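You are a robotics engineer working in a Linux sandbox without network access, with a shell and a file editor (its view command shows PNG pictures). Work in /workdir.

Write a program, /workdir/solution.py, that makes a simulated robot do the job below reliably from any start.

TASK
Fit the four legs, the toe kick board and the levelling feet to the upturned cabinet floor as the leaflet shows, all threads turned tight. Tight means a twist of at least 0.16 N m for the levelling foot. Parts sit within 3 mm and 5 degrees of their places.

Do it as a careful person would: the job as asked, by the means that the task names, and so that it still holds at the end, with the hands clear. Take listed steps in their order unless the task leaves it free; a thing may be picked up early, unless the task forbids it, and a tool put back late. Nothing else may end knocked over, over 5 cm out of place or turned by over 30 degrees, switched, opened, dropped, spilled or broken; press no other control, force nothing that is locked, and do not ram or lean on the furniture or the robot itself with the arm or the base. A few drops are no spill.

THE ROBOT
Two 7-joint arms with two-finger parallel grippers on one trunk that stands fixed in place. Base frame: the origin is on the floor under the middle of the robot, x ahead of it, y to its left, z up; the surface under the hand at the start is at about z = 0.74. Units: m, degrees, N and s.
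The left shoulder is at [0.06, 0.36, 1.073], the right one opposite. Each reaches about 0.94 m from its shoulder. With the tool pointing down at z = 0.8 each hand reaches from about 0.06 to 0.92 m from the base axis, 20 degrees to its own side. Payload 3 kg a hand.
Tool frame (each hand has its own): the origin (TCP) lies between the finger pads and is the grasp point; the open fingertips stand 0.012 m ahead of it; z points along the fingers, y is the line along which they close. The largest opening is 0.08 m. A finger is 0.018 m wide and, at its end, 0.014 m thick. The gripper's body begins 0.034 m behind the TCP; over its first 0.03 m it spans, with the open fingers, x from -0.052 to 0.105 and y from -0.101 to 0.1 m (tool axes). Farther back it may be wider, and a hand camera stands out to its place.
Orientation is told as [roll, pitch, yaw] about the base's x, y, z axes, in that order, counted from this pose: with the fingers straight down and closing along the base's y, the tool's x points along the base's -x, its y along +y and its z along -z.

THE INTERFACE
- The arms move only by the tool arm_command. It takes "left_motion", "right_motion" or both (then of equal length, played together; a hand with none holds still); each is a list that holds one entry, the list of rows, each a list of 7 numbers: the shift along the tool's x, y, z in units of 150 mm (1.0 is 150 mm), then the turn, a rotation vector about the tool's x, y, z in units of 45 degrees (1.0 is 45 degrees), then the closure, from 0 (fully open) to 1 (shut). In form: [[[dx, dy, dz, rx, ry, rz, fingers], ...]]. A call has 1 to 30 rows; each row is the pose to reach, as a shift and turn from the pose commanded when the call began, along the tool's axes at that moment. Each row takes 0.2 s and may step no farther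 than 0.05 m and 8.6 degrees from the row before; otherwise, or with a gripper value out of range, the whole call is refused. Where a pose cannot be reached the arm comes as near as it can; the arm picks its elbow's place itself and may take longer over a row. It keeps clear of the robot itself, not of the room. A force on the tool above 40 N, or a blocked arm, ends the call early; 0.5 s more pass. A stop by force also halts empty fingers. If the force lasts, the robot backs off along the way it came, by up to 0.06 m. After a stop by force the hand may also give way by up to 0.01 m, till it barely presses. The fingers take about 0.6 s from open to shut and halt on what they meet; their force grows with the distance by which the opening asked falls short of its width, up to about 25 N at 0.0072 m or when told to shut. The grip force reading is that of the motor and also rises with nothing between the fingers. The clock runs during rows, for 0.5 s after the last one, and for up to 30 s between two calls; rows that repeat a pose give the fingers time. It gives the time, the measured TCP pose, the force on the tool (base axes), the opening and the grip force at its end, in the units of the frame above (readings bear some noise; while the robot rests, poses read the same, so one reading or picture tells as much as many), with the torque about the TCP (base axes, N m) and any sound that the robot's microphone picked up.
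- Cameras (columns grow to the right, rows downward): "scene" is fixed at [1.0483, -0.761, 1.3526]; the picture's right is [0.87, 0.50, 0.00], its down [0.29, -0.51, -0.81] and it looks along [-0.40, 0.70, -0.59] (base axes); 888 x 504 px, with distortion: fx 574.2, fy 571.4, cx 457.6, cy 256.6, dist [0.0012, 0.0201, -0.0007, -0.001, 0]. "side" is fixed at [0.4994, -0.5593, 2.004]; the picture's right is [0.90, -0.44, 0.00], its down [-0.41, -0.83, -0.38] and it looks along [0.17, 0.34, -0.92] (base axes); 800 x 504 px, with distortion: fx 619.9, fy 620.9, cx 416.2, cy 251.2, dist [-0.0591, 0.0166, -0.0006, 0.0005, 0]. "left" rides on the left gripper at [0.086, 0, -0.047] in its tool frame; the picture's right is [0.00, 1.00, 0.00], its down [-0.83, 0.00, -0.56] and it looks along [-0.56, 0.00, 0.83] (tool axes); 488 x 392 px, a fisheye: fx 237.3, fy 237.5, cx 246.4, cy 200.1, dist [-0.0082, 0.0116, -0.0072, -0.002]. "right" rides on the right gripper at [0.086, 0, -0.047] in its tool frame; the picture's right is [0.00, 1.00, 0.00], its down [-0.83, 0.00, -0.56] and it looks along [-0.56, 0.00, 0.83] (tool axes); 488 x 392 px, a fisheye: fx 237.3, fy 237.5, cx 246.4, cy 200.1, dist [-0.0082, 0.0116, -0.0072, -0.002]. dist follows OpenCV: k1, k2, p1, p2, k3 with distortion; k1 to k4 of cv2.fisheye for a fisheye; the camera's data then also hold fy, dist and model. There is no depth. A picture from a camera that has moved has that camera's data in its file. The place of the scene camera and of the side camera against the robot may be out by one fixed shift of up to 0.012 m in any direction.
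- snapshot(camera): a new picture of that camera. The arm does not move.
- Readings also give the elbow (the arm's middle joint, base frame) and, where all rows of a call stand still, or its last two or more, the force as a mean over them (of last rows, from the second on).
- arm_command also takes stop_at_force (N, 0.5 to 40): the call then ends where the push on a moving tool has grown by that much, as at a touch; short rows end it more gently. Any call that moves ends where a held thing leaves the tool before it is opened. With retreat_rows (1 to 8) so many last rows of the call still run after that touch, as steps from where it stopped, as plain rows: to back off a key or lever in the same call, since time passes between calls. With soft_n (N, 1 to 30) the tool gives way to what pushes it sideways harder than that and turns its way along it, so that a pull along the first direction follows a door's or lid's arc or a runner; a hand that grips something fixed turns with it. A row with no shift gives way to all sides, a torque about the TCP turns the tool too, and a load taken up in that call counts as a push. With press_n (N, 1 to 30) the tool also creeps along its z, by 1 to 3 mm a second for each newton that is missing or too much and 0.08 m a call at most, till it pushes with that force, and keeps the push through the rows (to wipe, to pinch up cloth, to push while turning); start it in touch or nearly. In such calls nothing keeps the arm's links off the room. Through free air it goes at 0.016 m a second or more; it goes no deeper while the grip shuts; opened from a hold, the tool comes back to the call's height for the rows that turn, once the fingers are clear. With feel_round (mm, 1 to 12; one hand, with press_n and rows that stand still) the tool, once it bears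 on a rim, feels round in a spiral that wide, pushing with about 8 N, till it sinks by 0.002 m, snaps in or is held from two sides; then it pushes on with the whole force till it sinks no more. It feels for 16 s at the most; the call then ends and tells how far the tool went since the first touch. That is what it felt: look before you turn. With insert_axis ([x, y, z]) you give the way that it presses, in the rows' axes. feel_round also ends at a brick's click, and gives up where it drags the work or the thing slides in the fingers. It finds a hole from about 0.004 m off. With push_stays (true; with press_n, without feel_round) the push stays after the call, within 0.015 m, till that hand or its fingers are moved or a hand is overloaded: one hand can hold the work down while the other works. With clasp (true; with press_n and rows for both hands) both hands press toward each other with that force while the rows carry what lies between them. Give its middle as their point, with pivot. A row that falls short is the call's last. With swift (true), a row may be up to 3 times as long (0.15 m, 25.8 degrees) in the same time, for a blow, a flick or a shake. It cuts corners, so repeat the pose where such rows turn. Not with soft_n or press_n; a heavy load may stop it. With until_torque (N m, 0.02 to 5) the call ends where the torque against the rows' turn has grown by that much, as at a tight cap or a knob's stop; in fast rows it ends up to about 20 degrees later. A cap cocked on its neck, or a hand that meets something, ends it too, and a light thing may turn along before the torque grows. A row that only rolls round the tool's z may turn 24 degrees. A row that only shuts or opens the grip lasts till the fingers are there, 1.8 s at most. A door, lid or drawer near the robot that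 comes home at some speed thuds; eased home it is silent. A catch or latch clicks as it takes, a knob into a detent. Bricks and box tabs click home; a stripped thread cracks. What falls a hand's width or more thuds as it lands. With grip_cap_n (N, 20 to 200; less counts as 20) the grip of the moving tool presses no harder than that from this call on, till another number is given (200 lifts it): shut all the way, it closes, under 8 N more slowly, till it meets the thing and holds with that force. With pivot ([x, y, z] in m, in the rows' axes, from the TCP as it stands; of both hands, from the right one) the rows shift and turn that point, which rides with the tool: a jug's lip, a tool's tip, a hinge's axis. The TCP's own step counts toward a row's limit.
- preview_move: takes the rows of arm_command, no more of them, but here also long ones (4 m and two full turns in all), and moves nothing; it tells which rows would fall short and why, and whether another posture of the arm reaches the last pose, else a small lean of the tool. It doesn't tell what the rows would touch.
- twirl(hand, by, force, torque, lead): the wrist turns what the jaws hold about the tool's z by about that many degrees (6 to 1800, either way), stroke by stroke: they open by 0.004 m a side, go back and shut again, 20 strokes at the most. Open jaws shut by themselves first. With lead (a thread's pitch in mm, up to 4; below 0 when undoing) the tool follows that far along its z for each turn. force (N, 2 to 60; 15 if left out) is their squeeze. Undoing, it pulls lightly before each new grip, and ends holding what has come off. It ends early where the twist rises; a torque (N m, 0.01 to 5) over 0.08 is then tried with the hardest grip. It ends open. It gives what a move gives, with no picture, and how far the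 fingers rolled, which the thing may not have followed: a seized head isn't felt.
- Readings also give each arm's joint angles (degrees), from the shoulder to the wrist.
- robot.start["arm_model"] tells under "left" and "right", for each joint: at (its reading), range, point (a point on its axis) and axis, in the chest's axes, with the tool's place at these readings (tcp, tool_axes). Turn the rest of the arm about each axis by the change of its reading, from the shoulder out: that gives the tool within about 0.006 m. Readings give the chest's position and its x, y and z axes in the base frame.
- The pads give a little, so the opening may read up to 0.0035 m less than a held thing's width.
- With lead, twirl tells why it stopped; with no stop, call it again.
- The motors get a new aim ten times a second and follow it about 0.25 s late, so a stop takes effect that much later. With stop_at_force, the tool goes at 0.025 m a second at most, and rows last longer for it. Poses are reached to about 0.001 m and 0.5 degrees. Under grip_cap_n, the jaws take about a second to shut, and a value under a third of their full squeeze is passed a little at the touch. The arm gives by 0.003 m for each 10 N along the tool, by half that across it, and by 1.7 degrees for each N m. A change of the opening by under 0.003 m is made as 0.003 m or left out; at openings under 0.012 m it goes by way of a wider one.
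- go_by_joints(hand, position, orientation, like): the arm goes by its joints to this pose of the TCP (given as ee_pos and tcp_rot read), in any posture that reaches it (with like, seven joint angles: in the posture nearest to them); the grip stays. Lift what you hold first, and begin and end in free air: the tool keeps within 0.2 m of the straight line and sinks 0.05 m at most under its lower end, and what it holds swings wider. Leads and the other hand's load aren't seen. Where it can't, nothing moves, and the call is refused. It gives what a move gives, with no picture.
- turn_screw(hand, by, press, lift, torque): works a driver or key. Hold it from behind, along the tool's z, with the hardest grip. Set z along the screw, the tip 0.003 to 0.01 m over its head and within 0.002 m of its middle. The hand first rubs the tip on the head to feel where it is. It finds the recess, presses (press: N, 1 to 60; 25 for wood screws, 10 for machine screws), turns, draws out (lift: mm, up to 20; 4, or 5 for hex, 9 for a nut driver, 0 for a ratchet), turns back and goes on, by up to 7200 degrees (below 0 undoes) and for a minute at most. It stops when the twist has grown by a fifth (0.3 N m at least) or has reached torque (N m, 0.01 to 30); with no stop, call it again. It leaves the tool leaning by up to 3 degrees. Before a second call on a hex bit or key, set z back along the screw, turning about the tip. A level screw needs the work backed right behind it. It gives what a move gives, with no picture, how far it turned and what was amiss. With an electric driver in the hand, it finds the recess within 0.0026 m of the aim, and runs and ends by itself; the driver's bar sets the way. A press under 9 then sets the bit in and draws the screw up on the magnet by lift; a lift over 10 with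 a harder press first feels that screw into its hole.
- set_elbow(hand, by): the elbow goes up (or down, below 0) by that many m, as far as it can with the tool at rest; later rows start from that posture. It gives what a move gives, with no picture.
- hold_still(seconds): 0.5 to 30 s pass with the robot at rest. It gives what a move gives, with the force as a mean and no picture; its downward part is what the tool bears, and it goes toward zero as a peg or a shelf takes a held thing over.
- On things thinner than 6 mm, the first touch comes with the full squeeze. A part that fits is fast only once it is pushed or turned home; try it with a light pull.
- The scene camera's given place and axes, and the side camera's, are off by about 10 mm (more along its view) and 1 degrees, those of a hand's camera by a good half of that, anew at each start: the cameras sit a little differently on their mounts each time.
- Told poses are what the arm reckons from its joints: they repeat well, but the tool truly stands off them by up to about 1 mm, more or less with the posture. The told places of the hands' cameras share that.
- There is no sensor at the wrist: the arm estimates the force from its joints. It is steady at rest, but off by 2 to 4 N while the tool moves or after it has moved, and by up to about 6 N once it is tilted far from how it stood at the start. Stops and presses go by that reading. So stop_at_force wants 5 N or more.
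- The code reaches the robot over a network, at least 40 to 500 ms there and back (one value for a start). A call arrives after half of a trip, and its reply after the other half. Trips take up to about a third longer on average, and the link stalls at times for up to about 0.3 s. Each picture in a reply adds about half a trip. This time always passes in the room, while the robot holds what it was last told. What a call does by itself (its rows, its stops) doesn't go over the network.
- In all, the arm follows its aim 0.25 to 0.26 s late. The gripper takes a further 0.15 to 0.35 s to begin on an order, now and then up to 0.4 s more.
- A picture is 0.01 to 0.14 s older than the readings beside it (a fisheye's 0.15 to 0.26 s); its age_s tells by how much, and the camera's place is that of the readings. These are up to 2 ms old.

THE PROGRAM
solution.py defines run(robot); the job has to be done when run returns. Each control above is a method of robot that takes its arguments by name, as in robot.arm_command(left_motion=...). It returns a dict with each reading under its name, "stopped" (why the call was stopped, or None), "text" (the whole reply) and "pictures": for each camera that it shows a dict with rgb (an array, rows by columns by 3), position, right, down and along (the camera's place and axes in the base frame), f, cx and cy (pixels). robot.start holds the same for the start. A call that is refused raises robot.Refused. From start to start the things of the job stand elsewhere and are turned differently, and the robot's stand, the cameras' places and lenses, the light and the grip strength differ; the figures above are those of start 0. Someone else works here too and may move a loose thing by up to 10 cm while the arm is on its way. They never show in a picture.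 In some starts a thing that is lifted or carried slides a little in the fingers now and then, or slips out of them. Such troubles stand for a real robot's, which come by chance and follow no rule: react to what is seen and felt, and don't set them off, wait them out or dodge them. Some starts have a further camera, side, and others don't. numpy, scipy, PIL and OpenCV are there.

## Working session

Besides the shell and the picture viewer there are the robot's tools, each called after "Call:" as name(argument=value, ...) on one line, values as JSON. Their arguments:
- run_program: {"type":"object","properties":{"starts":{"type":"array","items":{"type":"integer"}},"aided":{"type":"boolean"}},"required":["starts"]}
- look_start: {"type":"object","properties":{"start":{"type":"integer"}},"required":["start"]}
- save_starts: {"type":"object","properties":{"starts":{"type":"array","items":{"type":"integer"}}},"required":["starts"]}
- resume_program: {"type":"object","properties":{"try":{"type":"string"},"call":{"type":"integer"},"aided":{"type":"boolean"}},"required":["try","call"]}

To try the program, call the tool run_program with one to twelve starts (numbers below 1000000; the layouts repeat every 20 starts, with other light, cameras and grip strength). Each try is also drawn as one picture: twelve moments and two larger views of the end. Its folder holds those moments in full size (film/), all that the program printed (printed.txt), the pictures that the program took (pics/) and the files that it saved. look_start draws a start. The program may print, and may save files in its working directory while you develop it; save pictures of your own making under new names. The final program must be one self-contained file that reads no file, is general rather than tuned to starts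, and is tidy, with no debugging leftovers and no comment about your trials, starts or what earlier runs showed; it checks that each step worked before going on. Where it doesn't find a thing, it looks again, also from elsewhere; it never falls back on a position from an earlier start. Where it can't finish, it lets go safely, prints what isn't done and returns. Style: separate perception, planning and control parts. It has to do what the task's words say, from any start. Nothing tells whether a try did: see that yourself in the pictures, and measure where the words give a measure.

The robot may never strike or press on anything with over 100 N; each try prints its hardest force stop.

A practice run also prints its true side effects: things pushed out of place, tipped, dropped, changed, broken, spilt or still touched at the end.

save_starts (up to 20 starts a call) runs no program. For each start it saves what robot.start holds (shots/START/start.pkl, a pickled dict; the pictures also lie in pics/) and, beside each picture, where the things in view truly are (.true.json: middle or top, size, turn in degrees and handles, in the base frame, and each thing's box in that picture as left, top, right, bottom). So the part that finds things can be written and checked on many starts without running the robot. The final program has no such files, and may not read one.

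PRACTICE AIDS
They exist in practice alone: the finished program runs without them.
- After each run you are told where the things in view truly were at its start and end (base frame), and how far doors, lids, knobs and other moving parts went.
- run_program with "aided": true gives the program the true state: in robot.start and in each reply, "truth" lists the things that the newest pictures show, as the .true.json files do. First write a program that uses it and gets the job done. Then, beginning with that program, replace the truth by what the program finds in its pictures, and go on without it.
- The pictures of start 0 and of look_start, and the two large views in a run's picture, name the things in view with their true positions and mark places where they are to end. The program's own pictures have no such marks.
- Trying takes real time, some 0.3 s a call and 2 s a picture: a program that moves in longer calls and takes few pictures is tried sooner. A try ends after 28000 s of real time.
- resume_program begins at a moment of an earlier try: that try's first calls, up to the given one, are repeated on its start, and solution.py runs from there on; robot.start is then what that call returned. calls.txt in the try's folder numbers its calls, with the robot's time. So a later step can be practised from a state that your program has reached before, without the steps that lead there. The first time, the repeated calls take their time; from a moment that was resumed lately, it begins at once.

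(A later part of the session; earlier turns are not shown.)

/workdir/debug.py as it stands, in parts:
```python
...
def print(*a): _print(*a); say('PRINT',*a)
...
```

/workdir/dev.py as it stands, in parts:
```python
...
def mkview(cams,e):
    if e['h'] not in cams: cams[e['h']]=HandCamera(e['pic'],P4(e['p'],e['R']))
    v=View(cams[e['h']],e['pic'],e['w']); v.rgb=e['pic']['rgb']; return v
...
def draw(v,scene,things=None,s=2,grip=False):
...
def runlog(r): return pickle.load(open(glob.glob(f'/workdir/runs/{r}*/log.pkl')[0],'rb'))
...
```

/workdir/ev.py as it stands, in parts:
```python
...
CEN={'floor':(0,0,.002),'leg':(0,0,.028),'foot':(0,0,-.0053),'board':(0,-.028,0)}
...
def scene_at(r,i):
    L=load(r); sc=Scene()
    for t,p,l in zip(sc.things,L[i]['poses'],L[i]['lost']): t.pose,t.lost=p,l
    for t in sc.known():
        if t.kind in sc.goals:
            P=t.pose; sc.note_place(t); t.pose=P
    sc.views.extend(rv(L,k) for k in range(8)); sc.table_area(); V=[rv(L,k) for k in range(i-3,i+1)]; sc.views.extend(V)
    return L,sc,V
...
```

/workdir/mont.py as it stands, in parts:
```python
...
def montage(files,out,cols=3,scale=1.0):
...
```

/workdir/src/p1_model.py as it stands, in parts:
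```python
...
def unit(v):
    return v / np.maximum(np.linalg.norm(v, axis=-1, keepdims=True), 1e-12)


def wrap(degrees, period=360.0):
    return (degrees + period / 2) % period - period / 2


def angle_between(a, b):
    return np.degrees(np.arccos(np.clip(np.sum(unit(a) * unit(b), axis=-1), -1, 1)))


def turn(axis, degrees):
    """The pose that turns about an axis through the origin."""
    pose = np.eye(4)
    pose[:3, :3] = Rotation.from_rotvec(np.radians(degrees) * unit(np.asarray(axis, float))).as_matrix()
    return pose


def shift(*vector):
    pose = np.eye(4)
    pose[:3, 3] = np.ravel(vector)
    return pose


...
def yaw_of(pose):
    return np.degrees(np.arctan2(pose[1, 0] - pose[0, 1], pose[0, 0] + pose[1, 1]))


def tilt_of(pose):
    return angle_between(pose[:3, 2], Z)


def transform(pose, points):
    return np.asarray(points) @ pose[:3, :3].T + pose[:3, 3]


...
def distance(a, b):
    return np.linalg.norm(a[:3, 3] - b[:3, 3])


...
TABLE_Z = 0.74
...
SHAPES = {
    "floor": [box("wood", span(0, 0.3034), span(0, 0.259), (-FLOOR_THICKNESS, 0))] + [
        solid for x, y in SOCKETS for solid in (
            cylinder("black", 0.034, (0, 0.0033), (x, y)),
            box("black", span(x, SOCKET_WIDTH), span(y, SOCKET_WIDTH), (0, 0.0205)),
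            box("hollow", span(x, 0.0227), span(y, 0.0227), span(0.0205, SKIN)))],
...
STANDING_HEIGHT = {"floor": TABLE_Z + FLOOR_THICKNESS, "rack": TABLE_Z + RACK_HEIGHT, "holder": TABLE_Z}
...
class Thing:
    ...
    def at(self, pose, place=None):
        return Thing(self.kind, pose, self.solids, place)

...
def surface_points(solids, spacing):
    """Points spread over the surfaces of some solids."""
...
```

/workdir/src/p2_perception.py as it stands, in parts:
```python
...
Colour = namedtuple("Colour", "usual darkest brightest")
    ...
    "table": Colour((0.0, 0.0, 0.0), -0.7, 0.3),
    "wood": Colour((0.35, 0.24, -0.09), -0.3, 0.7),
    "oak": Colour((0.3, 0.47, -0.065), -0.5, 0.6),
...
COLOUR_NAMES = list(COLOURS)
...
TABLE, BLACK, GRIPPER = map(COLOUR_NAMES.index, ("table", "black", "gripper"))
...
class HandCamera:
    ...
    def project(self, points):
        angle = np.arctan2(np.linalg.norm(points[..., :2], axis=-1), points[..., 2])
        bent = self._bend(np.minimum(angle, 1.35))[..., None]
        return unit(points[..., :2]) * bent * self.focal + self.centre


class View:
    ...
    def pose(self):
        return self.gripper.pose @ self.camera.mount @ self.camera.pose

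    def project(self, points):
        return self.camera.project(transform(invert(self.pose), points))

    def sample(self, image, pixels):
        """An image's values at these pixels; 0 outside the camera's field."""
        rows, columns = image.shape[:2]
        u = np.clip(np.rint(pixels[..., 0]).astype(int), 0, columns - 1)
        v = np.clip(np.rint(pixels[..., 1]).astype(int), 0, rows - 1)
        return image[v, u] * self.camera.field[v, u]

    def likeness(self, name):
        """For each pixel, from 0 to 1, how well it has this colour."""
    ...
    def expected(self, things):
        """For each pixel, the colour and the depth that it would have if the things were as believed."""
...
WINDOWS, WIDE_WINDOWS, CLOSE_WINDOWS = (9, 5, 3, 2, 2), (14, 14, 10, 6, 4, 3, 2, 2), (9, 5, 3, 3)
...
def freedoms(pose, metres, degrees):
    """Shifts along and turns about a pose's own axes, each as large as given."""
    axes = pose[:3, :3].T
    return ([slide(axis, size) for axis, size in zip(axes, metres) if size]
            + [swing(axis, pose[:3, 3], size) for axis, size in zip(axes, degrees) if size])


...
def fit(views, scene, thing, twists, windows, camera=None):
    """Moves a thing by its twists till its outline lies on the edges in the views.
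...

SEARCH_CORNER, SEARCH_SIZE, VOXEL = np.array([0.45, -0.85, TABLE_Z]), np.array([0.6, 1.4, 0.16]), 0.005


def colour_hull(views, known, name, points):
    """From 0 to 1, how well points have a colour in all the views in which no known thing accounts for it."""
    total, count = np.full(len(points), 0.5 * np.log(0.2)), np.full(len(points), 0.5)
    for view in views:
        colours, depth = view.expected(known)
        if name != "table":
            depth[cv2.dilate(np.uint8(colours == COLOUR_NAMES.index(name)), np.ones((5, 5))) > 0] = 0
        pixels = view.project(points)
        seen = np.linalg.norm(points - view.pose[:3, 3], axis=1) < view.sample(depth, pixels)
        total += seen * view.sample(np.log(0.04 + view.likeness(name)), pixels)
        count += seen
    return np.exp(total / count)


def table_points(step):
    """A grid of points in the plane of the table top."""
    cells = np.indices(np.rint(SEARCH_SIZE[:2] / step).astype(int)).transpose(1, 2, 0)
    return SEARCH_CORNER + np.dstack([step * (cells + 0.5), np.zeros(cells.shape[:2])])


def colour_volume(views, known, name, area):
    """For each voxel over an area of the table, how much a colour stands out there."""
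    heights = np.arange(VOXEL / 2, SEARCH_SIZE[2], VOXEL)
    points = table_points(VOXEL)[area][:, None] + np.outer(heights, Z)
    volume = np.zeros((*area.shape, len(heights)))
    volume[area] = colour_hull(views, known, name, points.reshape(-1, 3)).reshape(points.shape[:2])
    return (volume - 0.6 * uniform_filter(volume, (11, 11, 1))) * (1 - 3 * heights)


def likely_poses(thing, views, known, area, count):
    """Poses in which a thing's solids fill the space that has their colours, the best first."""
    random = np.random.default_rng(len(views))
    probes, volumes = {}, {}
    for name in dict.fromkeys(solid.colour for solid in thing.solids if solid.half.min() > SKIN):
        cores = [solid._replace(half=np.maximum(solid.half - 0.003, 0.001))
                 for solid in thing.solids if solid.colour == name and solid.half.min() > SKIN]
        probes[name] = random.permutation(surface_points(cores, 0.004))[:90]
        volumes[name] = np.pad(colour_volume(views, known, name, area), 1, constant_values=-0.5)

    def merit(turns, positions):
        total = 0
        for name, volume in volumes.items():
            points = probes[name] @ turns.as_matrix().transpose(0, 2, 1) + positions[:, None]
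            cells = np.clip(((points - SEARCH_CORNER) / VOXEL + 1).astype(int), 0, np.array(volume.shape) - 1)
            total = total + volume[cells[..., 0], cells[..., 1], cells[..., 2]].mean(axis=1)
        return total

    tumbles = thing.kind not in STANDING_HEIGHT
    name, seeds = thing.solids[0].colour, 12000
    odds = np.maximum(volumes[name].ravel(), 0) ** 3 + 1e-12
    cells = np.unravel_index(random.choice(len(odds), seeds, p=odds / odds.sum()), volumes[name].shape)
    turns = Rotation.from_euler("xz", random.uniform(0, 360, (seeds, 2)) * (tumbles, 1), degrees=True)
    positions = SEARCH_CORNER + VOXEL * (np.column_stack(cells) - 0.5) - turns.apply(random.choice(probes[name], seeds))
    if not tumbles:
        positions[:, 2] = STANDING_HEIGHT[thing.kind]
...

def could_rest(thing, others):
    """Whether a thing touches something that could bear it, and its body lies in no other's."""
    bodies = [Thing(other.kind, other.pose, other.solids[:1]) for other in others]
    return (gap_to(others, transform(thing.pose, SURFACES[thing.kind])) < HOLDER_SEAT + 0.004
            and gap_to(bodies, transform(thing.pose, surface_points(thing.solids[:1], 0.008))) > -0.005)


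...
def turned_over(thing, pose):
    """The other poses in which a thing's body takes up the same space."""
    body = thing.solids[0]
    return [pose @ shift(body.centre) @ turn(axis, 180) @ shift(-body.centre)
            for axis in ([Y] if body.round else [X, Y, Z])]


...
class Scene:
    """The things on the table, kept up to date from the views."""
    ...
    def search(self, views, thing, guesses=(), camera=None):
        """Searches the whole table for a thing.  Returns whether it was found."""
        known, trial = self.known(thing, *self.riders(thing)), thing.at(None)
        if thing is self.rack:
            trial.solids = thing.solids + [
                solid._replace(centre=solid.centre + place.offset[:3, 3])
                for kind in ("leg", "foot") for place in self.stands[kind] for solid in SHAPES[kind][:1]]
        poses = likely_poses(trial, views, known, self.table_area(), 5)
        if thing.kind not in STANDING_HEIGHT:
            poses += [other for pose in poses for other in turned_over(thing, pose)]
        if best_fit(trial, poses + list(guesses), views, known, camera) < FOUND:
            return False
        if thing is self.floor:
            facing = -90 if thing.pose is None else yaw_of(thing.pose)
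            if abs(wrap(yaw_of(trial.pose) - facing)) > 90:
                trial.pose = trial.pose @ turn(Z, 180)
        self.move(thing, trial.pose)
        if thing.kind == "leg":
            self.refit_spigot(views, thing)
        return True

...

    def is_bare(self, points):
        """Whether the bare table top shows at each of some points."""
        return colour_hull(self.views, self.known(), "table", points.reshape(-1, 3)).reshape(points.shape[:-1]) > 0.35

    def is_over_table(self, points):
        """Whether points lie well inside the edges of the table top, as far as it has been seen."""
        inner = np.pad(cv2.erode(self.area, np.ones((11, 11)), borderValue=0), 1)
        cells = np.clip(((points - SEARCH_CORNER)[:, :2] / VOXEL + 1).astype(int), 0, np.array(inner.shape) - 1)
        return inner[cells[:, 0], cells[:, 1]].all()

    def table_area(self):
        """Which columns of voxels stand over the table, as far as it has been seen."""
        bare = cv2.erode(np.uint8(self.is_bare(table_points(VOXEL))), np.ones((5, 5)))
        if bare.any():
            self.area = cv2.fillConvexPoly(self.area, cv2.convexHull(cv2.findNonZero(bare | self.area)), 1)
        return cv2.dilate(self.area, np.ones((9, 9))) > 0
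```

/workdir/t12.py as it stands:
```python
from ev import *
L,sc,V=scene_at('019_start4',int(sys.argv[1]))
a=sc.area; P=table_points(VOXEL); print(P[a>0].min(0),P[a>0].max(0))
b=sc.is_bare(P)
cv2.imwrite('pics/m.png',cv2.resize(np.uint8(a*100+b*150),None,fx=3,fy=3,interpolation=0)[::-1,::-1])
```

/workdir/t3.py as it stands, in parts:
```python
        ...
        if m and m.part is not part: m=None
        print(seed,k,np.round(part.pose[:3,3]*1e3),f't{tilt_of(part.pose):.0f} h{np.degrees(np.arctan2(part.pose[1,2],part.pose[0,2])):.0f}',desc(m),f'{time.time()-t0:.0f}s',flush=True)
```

View /workdir/pics/m.png

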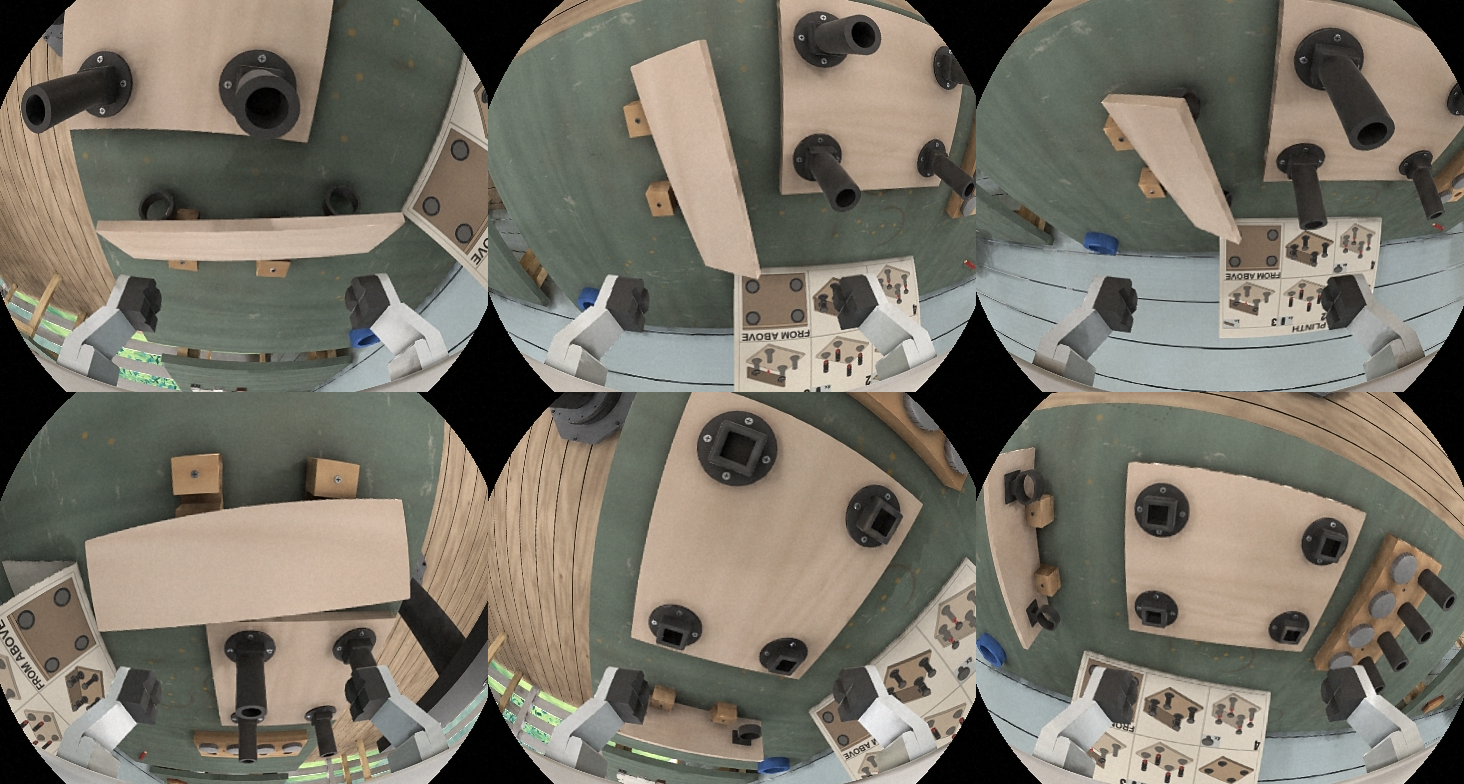

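View /workdir/pics/m2.png

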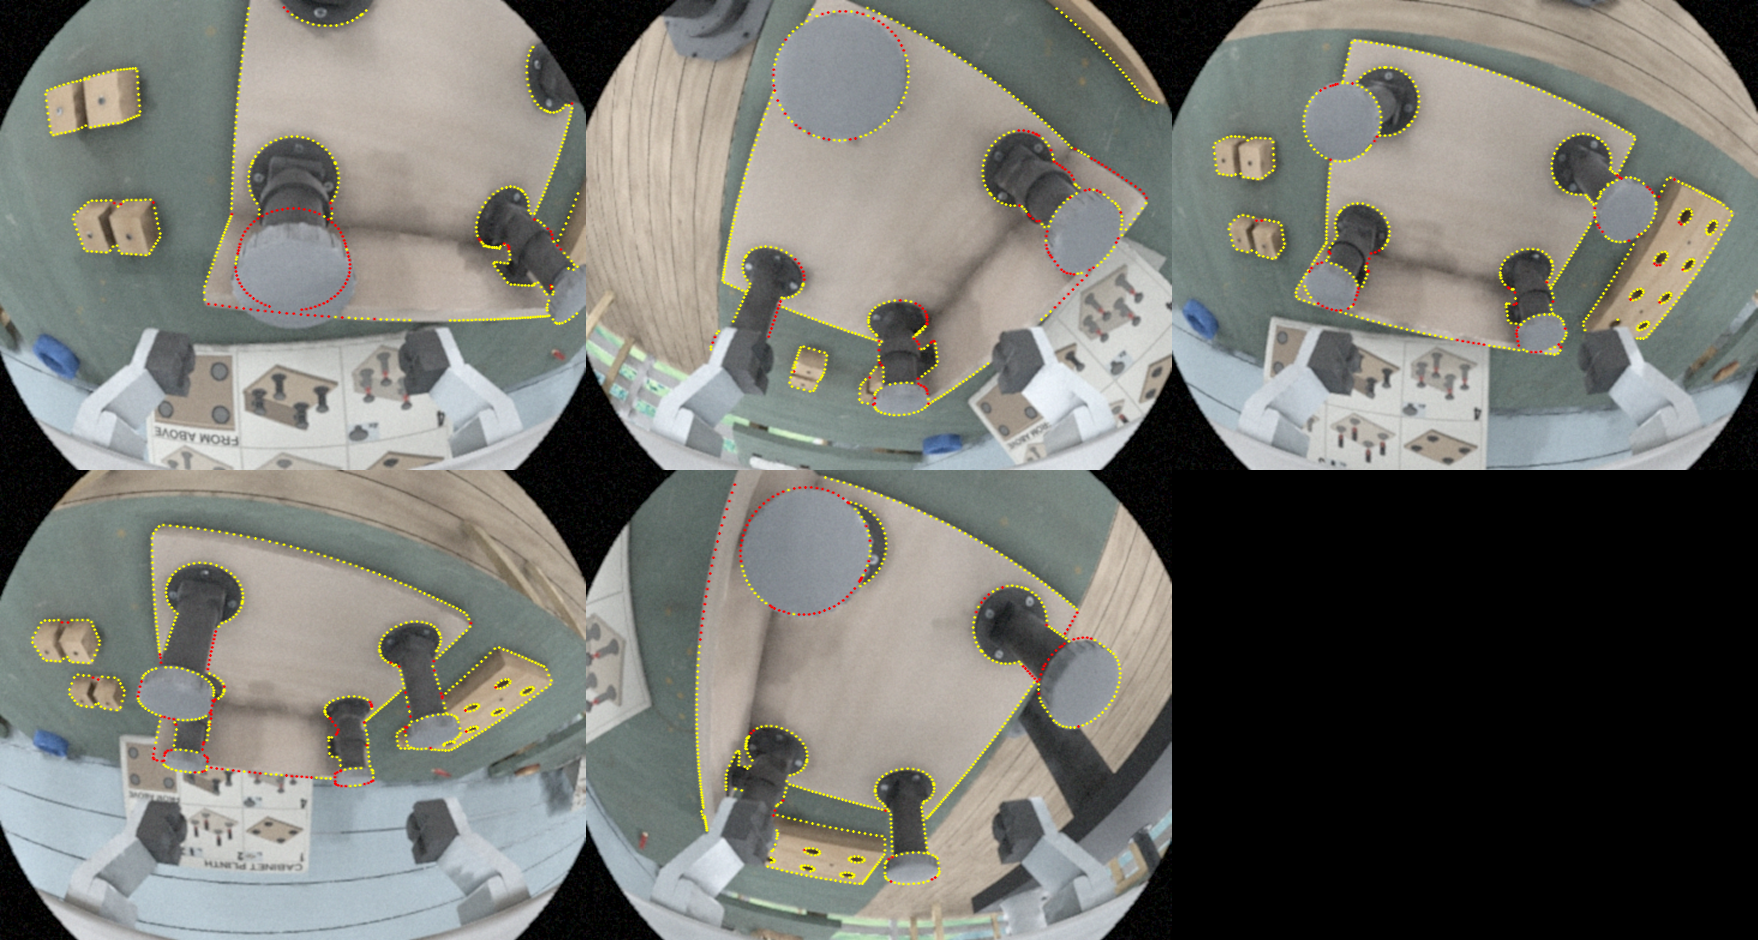

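```bash
cd /workdir && cat > t13.py <<'EOF'
# look at raw candidates of the board search
from ev import *
for a in sys.argv[1:]:
    r,i=a.split(':'); i=int(i); L,sc,V=scene_at(r,i); th=sc.board
    T=[t for k in range(i-3,i+1) for t in L[k]['truth'] if 'board' in t['name']][0]; print(a,T['centre'],T['yaw'],T['tilt'])
    known=sc.known(th); t0=time.time()
    for P in likely_poses(th.at(None),V,known,sc.table_area(),5):
        c=P[:3,3]; tr=th.at(P); q=[]
        for W,m,d in ((WIDE_WINDOWS,.005,6),((30,30,20,20,14,10,6,4,3,2,2),.01,12)):
            tr.pose=P; q.append(fit(V,known,tr,freedoms(P,[m]*3,[d]*3),W))
        print('  ',c*1e3,f'yaw {np.degrees(np.arctan2(P[1,0],P[0,0])):.0f} t{tilt_of(P):.0f}',np.round(q,2),tr.pose[:3,3]*1e3,f't{tilt_of(tr.pose):.0f}')
    print(time.time()-t0)
EOF
python t13.py 020_start26:69 020_start26:73 020_start26:77 020_start26:81 020_start26:95
```

```text
020_start26:69 [0.779, -0.441, 0.773] -172.0 64
   [ 539.63 -526.82  787.34] yaw 89 t3 [0.23 0.37] [ 524.48 -543.62  775.39] t25
   [ 538.32 -620.05  790.84] yaw 90 t4 [0.29 0.17] [ 546.14 -615.08  786.72] t17
   [ 540.76 -554.19  785.7 ] yaw 91 t179 [0.55 0.54] [ 546.04 -565.14  785.57] t179
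   [ 782.6  -434.1   789.04] yaw 9 t36 [0.3  0.61] [ 781.8  -453.19  797.58] t64
   [ 842.94 -430.75  780.79] yaw -174 t141 [0.25 0.38] [ 847.87 -443.31  797.44] t116
3.781139373779297
020_start26:73 [0.779, -0.441, 0.773] -172.0 64
   [ 894.14 -409.32  785.2 ] yaw -173 t165 [0.2 0.1] [ 888.15 -421.08  780.78] t163
   [ 824.52 -414.72  790.92] yaw -170 t166 [0.14 0.14] [ 833.64 -422.89  782.15] t156
   [ 792.45 -426.4   782.85] yaw -171 t158 [0.28 0.22] [ 787.39 -431.06  771.29] t157
   [ 868.19 -409.71  781.54] yaw -171 t18 [0.26 0.16] [ 866.28 -419.02  785.38] t26
   [ 752.41 -426.21  791.58] yaw 9 t8 [0.24 0.21] [ 766.71 -435.52  772.03] t25
4.520753383636475
020_start26:77 [0.779, -0.441, 0.773] -172.0 64
   [ 569.43 -365.61  772.45] yaw -90 t49 [0.19 0.26] [ 569.04 -365.13  772.06] t44
   [ 570.54 -390.94  771.83] yaw -90 t51 [0.41 0.19] [ 569.07 -388.87  777.25] t55
   [ 571.08 -447.15  767.52] yaw -90 t52 [0.37 0.37] [ 573.05 -442.26  767.74] t50
   [577.35 102.31 771.13] yaw 92 t126 [0.37 0.42] [579.4 102.8 771.5] t128
   [ 580.51 -268.68  782.72] yaw -94 t50 [0.42 0.3 ] [ 573.66 -274.21  786.02] t54
4.127868175506592
020_start26:81 [0.779, -0.441, 0.773] -172.0 64
   [ 781.58 -448.07  798.42] yaw -170 t69 [0.87 0.87] [ 783.13 -452.    798.75] t64
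   [ 778.27 -436.67  806.8 ] yaw 7 t120 [0.89 0.88] [ 783.09 -450.54  799.68] t116
   [ 776.4  -423.28  812.25] yaw -153 t63 [0.86 0.87] [ 783.09 -451.89  798.83] t64
   [545.79 153.07 789.91] yaw 90 t5 [0.33 0.22] [531.14 154.73 781.78] t17
   [ 750.44 -426.12  811.15] yaw -177 t58 [0.8  0.87] [ 783.05 -451.87  798.85] t64
4.373738527297974
020_start26:95 [0.826, -0.429, 0.772] 156.0 131
   [ 830.81 -411.69  787.85] yaw -22 t47 [0.89 0.89] [ 833.6  -411.06  792.68] t49
   [ 866.9  -426.6   788.86] yaw 157 t136 [0.62 0.87] [ 834.53 -411.49  792.63] t131
   [ 849.81 -403.13  780.99] yaw -30 t134 [0.64 0.64] [ 833.8  -411.09  792.83] t131
   [ 832.54 -418.93  797.62] yaw -20 t136 [0.64 0.64] [ 833.73 -411.05  792.84] t131
   [ 855.67 -415.97  787.06] yaw 160 t47 [0.55 0.62] [ 833.28 -410.86  792.81] t49
4.662333726882935
```

```bash
cd /workdir && python - <<'EOF'
from ev import *
ims=[]
L,sc,V=scene_at('020_start26',69)
for v in V: ims.append(cv2.cvtColor(np.uint8(255*v.likeness('wood')),cv2.COLOR_GRAY2BGR))
for v,p in zip(V,[(250,240),(220,160),(200,150),(250,170)]): print(v.tones[p[1],p[0]])
L,sc,V=scene_at('020_start26',73)
for v in V: ims.append(cv2.cvtColor(np.uint8(255*v.likeness('wood')),cv2.COLOR_GRAY2BGR))
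mont.montage(ims,'pics/m.png',4,.8)
EOF
```

```text
[ 0.87  0.14 -0.11]
[ 0.65  0.18 -0.1 ]
[ 0.57  0.18 -0.09]
[ 0.71  0.18 -0.1 ]
```

View /workdir/pics/m.png

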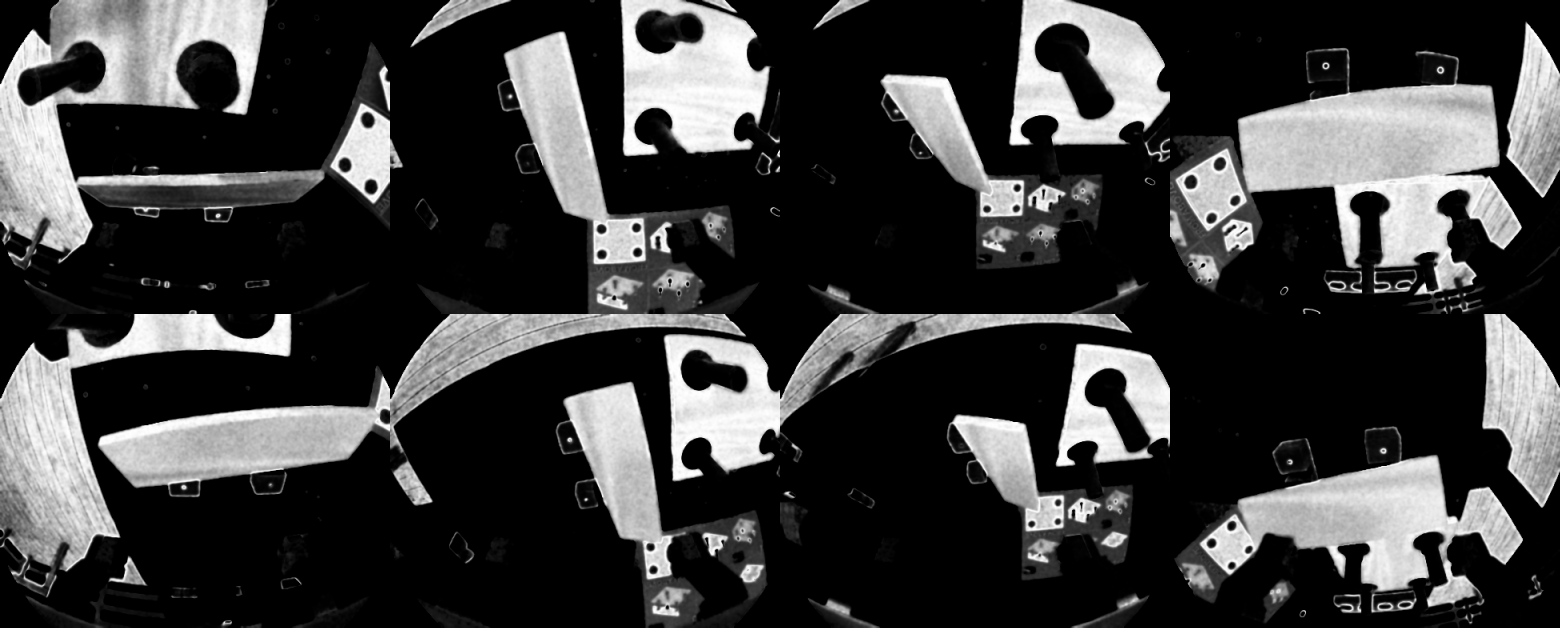

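```bash
cd /workdir && python - <<'EOF'
p='src/p2_perception.py'; s=open(p).read()
a=s.index('def colour_hull'); b=s.index('def could_rest')
s=s[:a]+'''def table_points(step):
    """A grid of points in the plane of the table top."""
    cells = np.indices(np.rint(SEARCH_SIZE[:2] / step).astype(int)).transpose(1, 2, 0)
    return SEARCH_CORNER + np.dstack([step * (cells + 0.5), np.zeros(cells.shape[:2])])


def lies_in(area, points):
    """Whether each of some points stands over an area of the table."""
    cells = np.clip((points - SEARCH_CORNER)[..., :2] / CELL + 1, 0, np.array(area.shape) + 1).astype(int)
    return np.pad(area, 1)[cells[..., 0], cells[..., 1]] > 0


class Evidence:
    """What a view says for (1) and against (-1) something of some colour that is not yet known.

    It says nothing (0) where a known thing or the room beyond the table may account for the colour.
    """

    def __init__(self, view, known, name, area=None):
        self.view, self.image = view, np.minimum(4 * view.likeness(name) - 1, 1)
        colours, self.depth = view.expected(known)
        if area is not None:
            eye, rays = view.pose[:3, 3], view.camera.pixel_rays @ view.pose[:3, :3].T
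            over_table = lies_in(area, eye + rays * (TABLE_Z - eye[2]) / np.minimum(rays[..., 2:], -1e-6))
            doubtful = (colours == COLOUR_NAMES.index(name)) | ((colours == TABLE) & ~over_table)
            self.image[(cv2.dilate(np.uint8(doubtful), np.ones((5, 5))) > 0) & (self.image > 0)] = 0

    def at(self, points):
        pixels = self.view.project(points)
        seen = np.linalg.norm(points - self.view.pose[:3, 3], axis=-1) < self.view.sample(self.depth, pixels)
        return seen * self.view.sample(self.image, pixels)


def likely_poses(thing, views, known, area, count):
    """Poses in which a thing's body covers most of what has its colour and little else, the best first."""
    random, body = np.random.default_rng(len(views)), thing.solids[0]
    tumbles = thing.kind not in STANDING_HEIGHT
    evidence = [Evidence(view, known, body.colour, area) for view in views]
    cores = [solid._replace(half=solid.half - 0.0015) for solid in thing.solids if solid.colour == body.colour]
    probes = random.permutation(surface_points(cores, 0.004))[:70]

    def merit(turns, positions):
        points, total = probes @ turns.as_matrix().transpose(0, 2, 1) + positions[:, None], 0
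        for shown in evidence:
            facing = np.abs(turns.inv().apply(unit(shown.view.pose[:3, 3] - positions)))
            if body.round:
                facing[:, :2] = np.hypot(facing[:, :1], facing[:, 1:2]) / 2
            values = shown.at(points)
            total = total + facing @ (1 / body.half) * (values + np.minimum(values, 0)).mean(axis=1)
        lowest = points[..., 2].min(axis=1) - TABLE_Z
        return total * body.half.min() - 50 * (np.maximum(-lowest, 0) + np.maximum(lowest - 0.035, 0) / 10)

    space = (table_points(CELL)[area][:, None] + np.outer(np.arange(0.008, 0.13, 0.008), Z)).reshape(-1, 3)
    odds = np.maximum(sum(values + np.minimum(values, 0) for values in (shown.at(space) for shown in evidence)), 0)
    odds, seeds = odds ** 3 + 1e-9, 8000
    turns = Rotation.from_euler("xz", random.uniform(0, 360, (seeds, 2)) * (tumbles, 1), degrees=True)
    positions = random.choice(space, seeds, p=odds / odds.sum()) - turns.apply(random.choice(probes, seeds))
    if not tumbles:
        positions[:, 2] = STANDING_HEIGHT[thing.kind]
    lever = np.sqrt(np.sum(probes ** 2, axis=1, keepdims=True) - probes ** 2).max(axis=0)
    chains, tries = 60, 16
    best = np.argsort(-merit(turns, positions))[:chains]
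    for size in np.geomspace(0.025, 0.002, 20):
        noise = random.normal(0, size / 2, (chains, tries, 6)) * (1, 1, tumbles, tumbles, tumbles, 1)
        noise[:, 0] = 0
        noise, parents = noise.reshape(-1, 6), np.repeat(best, tries)
        turns = turns[parents] * Rotation.from_rotvec(noise[:, 3:] / lever * 1.5)
        positions = positions[parents] + noise[:, :3]
        merits = merit(turns, positions)
        best = merits.reshape(chains, tries).argmax(axis=1) + tries * np.arange(chains)
    poses = []
    for index in best[np.argsort(-merits[best])]:
        pose = shift(positions[index])
        pose[:3, :3] = turns[int(index)].as_matrix()
        if all(distance(pose, other) > 0.012 or angle_between(pose[:3, 2], other[:3, 2]) > 25 for other in poses):
            poses.append(pose)
    return poses[:count]


'''+s[b:]
s=s.replace("SEARCH_CORNER, SEARCH_SIZE, VOXEL = np.array([0.45, -0.85, TABLE_Z]), np.array([0.6, 1.4, 0.16]), 0.005","SEARCH_CORNER, SEARCH_SIZE, CELL = np.array([0.45, -0.85, TABLE_Z]), np.array([0.6, 1.4]), 0.005")
s=s.replace("SEARCH_SIZE[:2]","SEARCH_SIZE").replace("VOXEL","CELL")
a=s.index('    def is_bare'); 
s=s[:a]+'''    def is_bare(self, points):
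        """Whether the bare table top shows at each of some points."""
        values = np.array([Evidence(view, self.known(), "table").at(points) for view in self.views])
        return (values + np.minimum(values, 0)).sum(axis=0) > 0.9

    def is_over_table(self, points):
        """Whether points lie well inside the edges of the table top, as far as it has been seen."""
        return lies_in(cv2.erode(self.area, np.ones((11, 11)), borderValue=0), points).all()

    def table_area(self):
        """Which cells of the grid belong to the table top, as far as it has been seen."""
        bare = cv2.erode(np.uint8(self.is_bare(table_points(CELL))), np.ones((5, 5)))
        if bare.any():
            self.area = cv2.fillConvexPoly(self.area, cv2.convexHull(cv2.findNonZero(bare | self.area)), 1)
        return cv2.dilate(self.area, np.ones((3, 3))) > 0
'''
s=s.replace('''        if thing is self.rack:
            trial.solids = thing.solids + [
                solid._replace(centre=solid.centre + place.offset[:3, 3])
                for kind in ("leg", "foot") for place in self.stands[kind] for solid in SHAPES[kind][:1]]
        poses = likely_poses(trial, views, known, self.table_area(), 5)
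        if thing.kind not in STANDING_HEIGHT:
            poses += [other for pose in poses for other in turned_over(thing, pose)]
''','''        poses = likely_poses(thing, views, known, self.table_area(), 4)
        poses += [other for pose in poses for other in turned_over(thing, pose)]
        if thing is self.rack:
            trial.solids = thing.solids + [
                solid._replace(centre=solid.centre + place.offset[:3, 3])
                for kind in ("leg", "foot") for place in self.stands[kind] for solid in SHAPES[kind][:1]]
''')
s=s.replace('''    return [pose @ shift(body.centre) @ turn(axis, 180) @ shift(-body.centre)
            for axis in ([Y] if body.round else [X, Y, Z])]
''','''    axes = {"leg": [Y], "foot": [Y], "board": [X, Y, Z], "rack": [Z]}.get(thing.kind, [])
    return [pose @ shift(body.centre) @ turn(axis, 180) @ shift(-body.centre) for axis in axes]
''')
s=s.replace('''"wood": Colour((0.35, 0.24, -0.09), -0.3, 0.7)''','''"wood": Colour((0.35, 0.22, -0.09), -0.3, 0.95)''')
open(p,'w').write(s)
EOF
sed -i 's/VOXEL/CELL/g' t3.py t12.py
cat > ev2.py <<'EOF'
# survey regression: floor (with calibration), rack, board, holder from the first 8 views of run logs
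from dev import *
import dev,sys
from ev import CEN
def e(th,L):
    if th.lost: return 'LOST'
    if th.kind in('rack','holder'): c=th.pose[:2,3]-{'rack':(.76,.1),'holder':(.76,-.5)}[th.kind]; return f'{np.round(c*1e3,1)} y{yaw_of(th.pose):.0f}'
    T=[t for k in range(8) for t in L[k]['truth'] if th.kind in t['name']][0]
    return f"{np.round((transform(th.pose,CEN[th.kind])-T['centre'])*1e3,1)} y{wrap(yaw_of(th.pose)-T['yaw']):.0f} t{tilt_of(th.pose):.0f}"
Q=[]; f0=dev.fit
def f(*a,**k): q=f0(*a,**k); Q.append(q); return q
dev.fit=f
for r in sys.argv[1:]:
    L=runlog(r); sc=Scene(); cams={}; V=[mkview(cams,x) for x in L[:8]]; out=[r]; t0=time.time()
    for vs in (V[:4],V[4:]):
        sc.views.extend(vs); Q.clear(); sc.search(vs,sc.floor,camera=vs[0].camera); out.append(f'floor {Q[-1]:.2f} {e(sc.floor,L)}')
    for th in (sc.rack,sc.board,sc.holder):
        Q.clear(); sc.search(V,th); out.append(f'{th.kind} {Q[-1]:.2f} {e(th,L)}')
    print(' | '.join(out).replace('  ',' '),f'{time.time()-t0:.0f}s',flush=True)
EOF
(timeout 550 python ev2.py 020_start26 020_start3 020_start14 020_start15 019_start4 019_start5 019_start6 > o1.txt 2>&1 &) ; timeout 550 python ev.py 020_start26 020_start14 > o2.txt 2>&1; sleep 20; cat o1.txt o2.txt
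```

```text
020_start26 | floor 0.99 [0.9 0.7 0.4] y1 t0 | floor 0.99 [-0.4 0. -0. ] y0 t0 | rack 0.91 [ 0.5 -0.4] y-0 | board 0.73 [-2.  1.9 0.7] y1 t1 | holder 0.53 LOST 34s
020_start3 | floor 0.99 [-0.6 1.8 0.2] y1 t0 | floor 0.98 [1.2 1.1 0.7] y1 t0 | rack 0.73 [-0.1 1.1] y0 | board 0.85 [1.7 4.4 1.2] y0 t0 | holder 0.64 [3.1 2.2] y1 28s
020_start14 | floor 0.99 [ 0.3 -1.2 0.3] y-0 t0 | floor 0.98 [-0.9 -2.  0.6] y-0 t0 | rack 0.96 [ 1.8 -1.4] y-0 | board 0.28 LOST | holder 0.57 LOST 27s
020_start26 63 board True [ 760. -472.  794.] e[ 0.5  0.8 -0.1] t0/0 [0.92 0.79 0.64 0.48 0.46 0.18] 7s
020_start26 69 board True [ 780. -441.  772.] e[ 0.9 -0.  -0.6] t64/64 [0.97 0.94 0.61 0.6  0.16 0.1 ] 6s
020_start26 73 board True [ 779. -440.  772.] e[ 0.3  0.9 -0.9] t64/64 [0.96 0.92 0.58 0.16 0.09 0.06] 5s
020_start26 77 board True [ 781. -441.  773.] e[ 2.3 -0.4 -0.1] t64/64 [0.9  0.88 0.59 0.58 0.47 0.19] 7s
020_start26 81 board True [ 781. -438.  775.] e[2.3 2.7 1.5] t116/64 [0.88 0.87 0.59 0.58 0.57 0.47] 7s
020_start26 89 board True [ 785. -479.  773.] e[ 1.2  0.3 -0.3] t64/64 [0.97 0.95 0.6  0.46 0.23 0.1 ] 7s
020_start26 95 board True [ 826. -428.  772.] e[ 0.3  1.1 -0.4] t49/131 [0.89 0.88 0.68 0.67 0.64 0.62] 6s
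020_start26 103 board True [ 847. -447.  774.] e[0.6 0.1 0.5] t144/144 [0.93 0.92 0.87 0.86 0.59 0.5 ] 6s
020_start26 107 board True [ 862. -444.  775.] e[ 1.   0.3 -0.1] t144/144 [0.92 0.89 0.88 0.65 0.64 0.63] 6s
020_start26 111 board True [ 867. -443.  775.] e[ 0.9 -0.4 -0.1] t144/144 [0.92 0.91 0.86 0.81 0.65 0.63] 7s
020_start26 115 board True [ 868. -443.  775.] e[ 0.5  0.2 -0. ] t144/144 [0.91 0.85 0.63 0.62 0.59 0.58] 6s
020_start14 53 foot True [655.  63. 765.] e[-1.2 -1.9  0.2] t4/0 [0.93 0.86 0.85 0.82 0.3  0.13] 3s
```

```bash
cd /workdir; cat o1.txt | tail -4; (timeout 550 python ev.py 019_start4 > o1.txt 2>&1 &) ; timeout 550 python ev.py 019_start5 019_start6 > o2.txt 2>&1; cat o1.txt o2.txt
```

```text
020_start15 | floor 0.98 [0. 0.7 0.8] y0 t0 | floor 0.97 [ 0.1 -0.2 1.1] y0 t0 | rack 0.97 [-0.5 -0.1] y0 | board 0.88 [0.3 1.5 0.8] y-0 t0 | holder 0.61 LOST 25s
019_start4 | floor 0.99 [-0.3 -1.6 0.3] y-0 t0 | floor 0.93 [-0.8 -0.8 0.4] y-0 t0 | rack 0.96 [-0.3 -0.2] y0 | board 0.85 [-0.4 -1.3 -0.1] y-0 t0 | holder 0.55 LOST 23s
019_start5 | floor 0.99 [ 1.1 0.2 -0. ] y0 t0 | floor 0.98 [ 0.7 -0.6 0.4] y0 t0 | rack 0.98 [-0.4 0.3] y0 | board 0.19 LOST | holder 0.53 LOST 24s
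019_start6 | floor 0.98 [-0.7 -1.1 -0.6] y-0 t0 | floor 0.99 [-1.  0.7 -0.5] y0 t0 | rack 0.85 [-0.9 0.2] y0 | board 0.84 [-1. -2.5 -1.8] y-0 t0 | holder 0.56 LOST 24s
019_start4 15 leg True [ 713. -232.  775.] e[ 0.2 -0.7 -0.4] t90/90 [0.91 0.9  0.88 0.87 0.83 0.81] 4s
019_start4 21 leg True [ 617. -231.  774.] e[ 0.2 -1.4 -0.5] t90/90 [0.92 0.9  0.89 0.88 0.86 0.85] 4s
019_start4 33 leg True [696. -25. 766.] e[ 0.1 -0.1 -0.3] t75/74 [0.74 0.71 0.67 0.63 0.62 0.56] 4s
019_start4 38 leg True [696. -25. 765.] e[-0.  -1.4 -1. ] t73/74 [0.71 0.68 0.67 0.64 0.55 0.54] 4s
019_start4 42 leg True [695. -24. 766.] e[-1.1 -0.4  0. ] t74/74 [0.78 0.72 0.71 0.7  0.67 0.64] 4s
019_start4 51 leg True [696. -25. 765.] e[ 0.2 -1.3 -0.9] t74/74 [0.72 0.7  0.68 0.57 0.5  0.49] 4s
019_start4 56 leg True [696. -26. 765.] e[ 0.1 -1.6 -1. ] t74/74 [0.7  0.68 0.62 0.6  0.59 0.51] 4s
019_start4 61 leg True [696. -25. 765.] e[ 0.2 -1.3 -0.6] t74/74 [0.67 0.66 0.64 0.63 0.59 0.55] 4s
019_start4 66 leg True [696. -26. 765.] e[ 0.3 -1.6 -0.8] t74/74 [0.72 0.71 0.7  0.69 0.6  0.59] 5s
019_start4 70 leg True [695. -24. 766.] e[-1.3 -0.3  0.1] t74/74 [0.82 0.78 0.76 0.68 0.67 0.65] 5s
019_start4 88 leg True [727.   5. 785.] e[ 1.  -1.   0.2] t0/0 [0.81 0.76 0.73 0.7  0.68 0.58] 3s
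019_start5 15 leg True [ 771. -305.  807.] e[ 0.8  0.  -0.8] t1/0 [0.96 0.95 0.94 0.67 0.63 0.59] 4s
019_start5 21 leg True [ 644. -207.  802.] e[ 0.8  0.5 -1.3] t0/0 [0.92 0.91 0.88 0.85 0.81 0.77] 4s
019_start5 33 leg True [762.  -4. 770.] e[ 0.6 -0.7 -0.3] t108/109 [0.7  0.68 0.67 0.65 0.64 0.6 ] 3s
019_start5 39 leg True [758.  83. 792.] e[ 1.2  0.8 -1.2] t77/77 [0.92 0.91 0.9  0.89 0.87 0.82] 4s
019_start5 49 leg True [757.  82. 793.] e[-0.2 -0.8 -0.5] t77/77 [0.74 0.72 0.71 0.7  0.66 0.63] 5s
019_start5 55 leg True [757.  82. 792.] e[-0.  -0.5 -0.5] t77/78 [0.91 0.9  0.88 0.82 0.75 0.74] 4s
019_start5 62 leg True [629. 263. 757.] e[ 0.5 -0.3  0. ] t90/90 [0.87 0.85 0.78 0.76 0.75 0.71] 5s
019_start5 73 leg True [755.  -5. 770.] e[ 1.  -1.  -0.2] t108/108 [0.76 0.74 0.73 0.72 0.69 0.67] 4s
019_start5 77 leg True [755.  -5. 769.] e[ 1.  -1.1 -0.5] t108/108 [0.84 0.82 0.8  0.79 0.77 0.76] 4s
019_start5 85 leg True [755.  -6. 769.] e[ 1.1 -1.9 -0.8] t109/108 [0.74 0.72 0.7  0.67 0.66 0.65] 5s
019_start5 93 leg True [754.  -3. 770.] e[ 0.4  1.5 -0.5] t108/108 [0.67 0.66 0.64 0.63 0.62 0.54] 4s
019_start5 104 leg True [628. 263. 757.] e[ 0.2 -0.3 -0.3] t90/90 [0.81 0.8  0.79 0.75 0.74 0.71] 3s
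019_start5 120 board False  [0.42 0.39 0.38 0.37 0.31 0.3 ] 5s
019_start6 15 leg True [617. -15. 758.] e[-0.6  0.1  0.5] t91/90 [0.79 0.78 0.75 0.67 0.65 0.63] 4s
019_start6 21 leg True [ 658. -161.  803.] e[-0.3 -1.6  0.1] t0/0 [0.91 0.89 0.88 0.85 0.82 0.69] 3s
019_start6 33 leg True [764. -35. 756.] e[-1.4 -2.2 -1. ] t91/90 [0.73 0.69 0.67 0.64 0.6  0.59] 3s
019_start6 39 leg False  [0.44 0.4  0.37 0.36 0.34 0.27] 3s
019_start6 43 leg False  [0.51 0.4  0.38 0.37 0.36 0.32] 3s
019_start6 47 leg False  [0.49 0.47 0.45 0.43 0.42 0.36] 3s
019_start6 51 leg False  [0.54 0.42 0.39 0.35 0.3  0.23] 3s
019_start6 55 leg False  [0.44 0.42 0.41 0.39 0.38 0.32] 3s
019_start6 59 leg False  [0.43 0.37 0.35 0.3  0.29 0.28] 3s
019_start6 63 leg False  [0.6  0.56 0.53 0.5  0.48 0.44] 2s
019_start6 67 leg False  [0.46 0.4  0.39 0.29 0.25 0.14] 2s
```

```bash
cd /workdir && cat > t14.py <<'EOF'
from ev import *
ims=[]
for a in sys.argv[1:]:
    r,i,kind=a.split(':'); i=int(i); L,sc,V=scene_at(r,i)
    print(a,{(tuple(t['centre']),t['yaw'],t['tilt']) for k in range(i-3,i+1) for t in L[k]['truth'] if kind in t['name']})
    print([(np.round(transform(t.pose,CEN[kind])*1e3),round(tilt_of(t.pose)),t.lost) for t in sc.things if t.kind==kind])
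    ims+=[draw(v,sc.known(),s=1) for v in V]
mont.montage(ims,'pics/m.png',4,1)
EOF
python t14.py 019_start6:39:leg 019_start5:120:board
```

```text
019_start6:39:leg {((0.677, 0.008, 0.757), -94.0, 90), ((0.765, -0.019, 0.757), -85.0, 90), ((0.623, -0.312, 0.808), -91.0, 0), ((0.614, -0.018, 0.757), 62.0, 90)}
[(array([617., -15., 757.]), 90, False), (array([ 622., -313.,  808.]), 0, False), (array([764., -35., 757.]), 90, False), (array([720.,  -8., 858.]), 0, True)]
019_start5:120:board {((0.769, -0.343, 0.765), -156.0, 36)}
[(array([ 765., -332.,  933.]), 1, True)]
```

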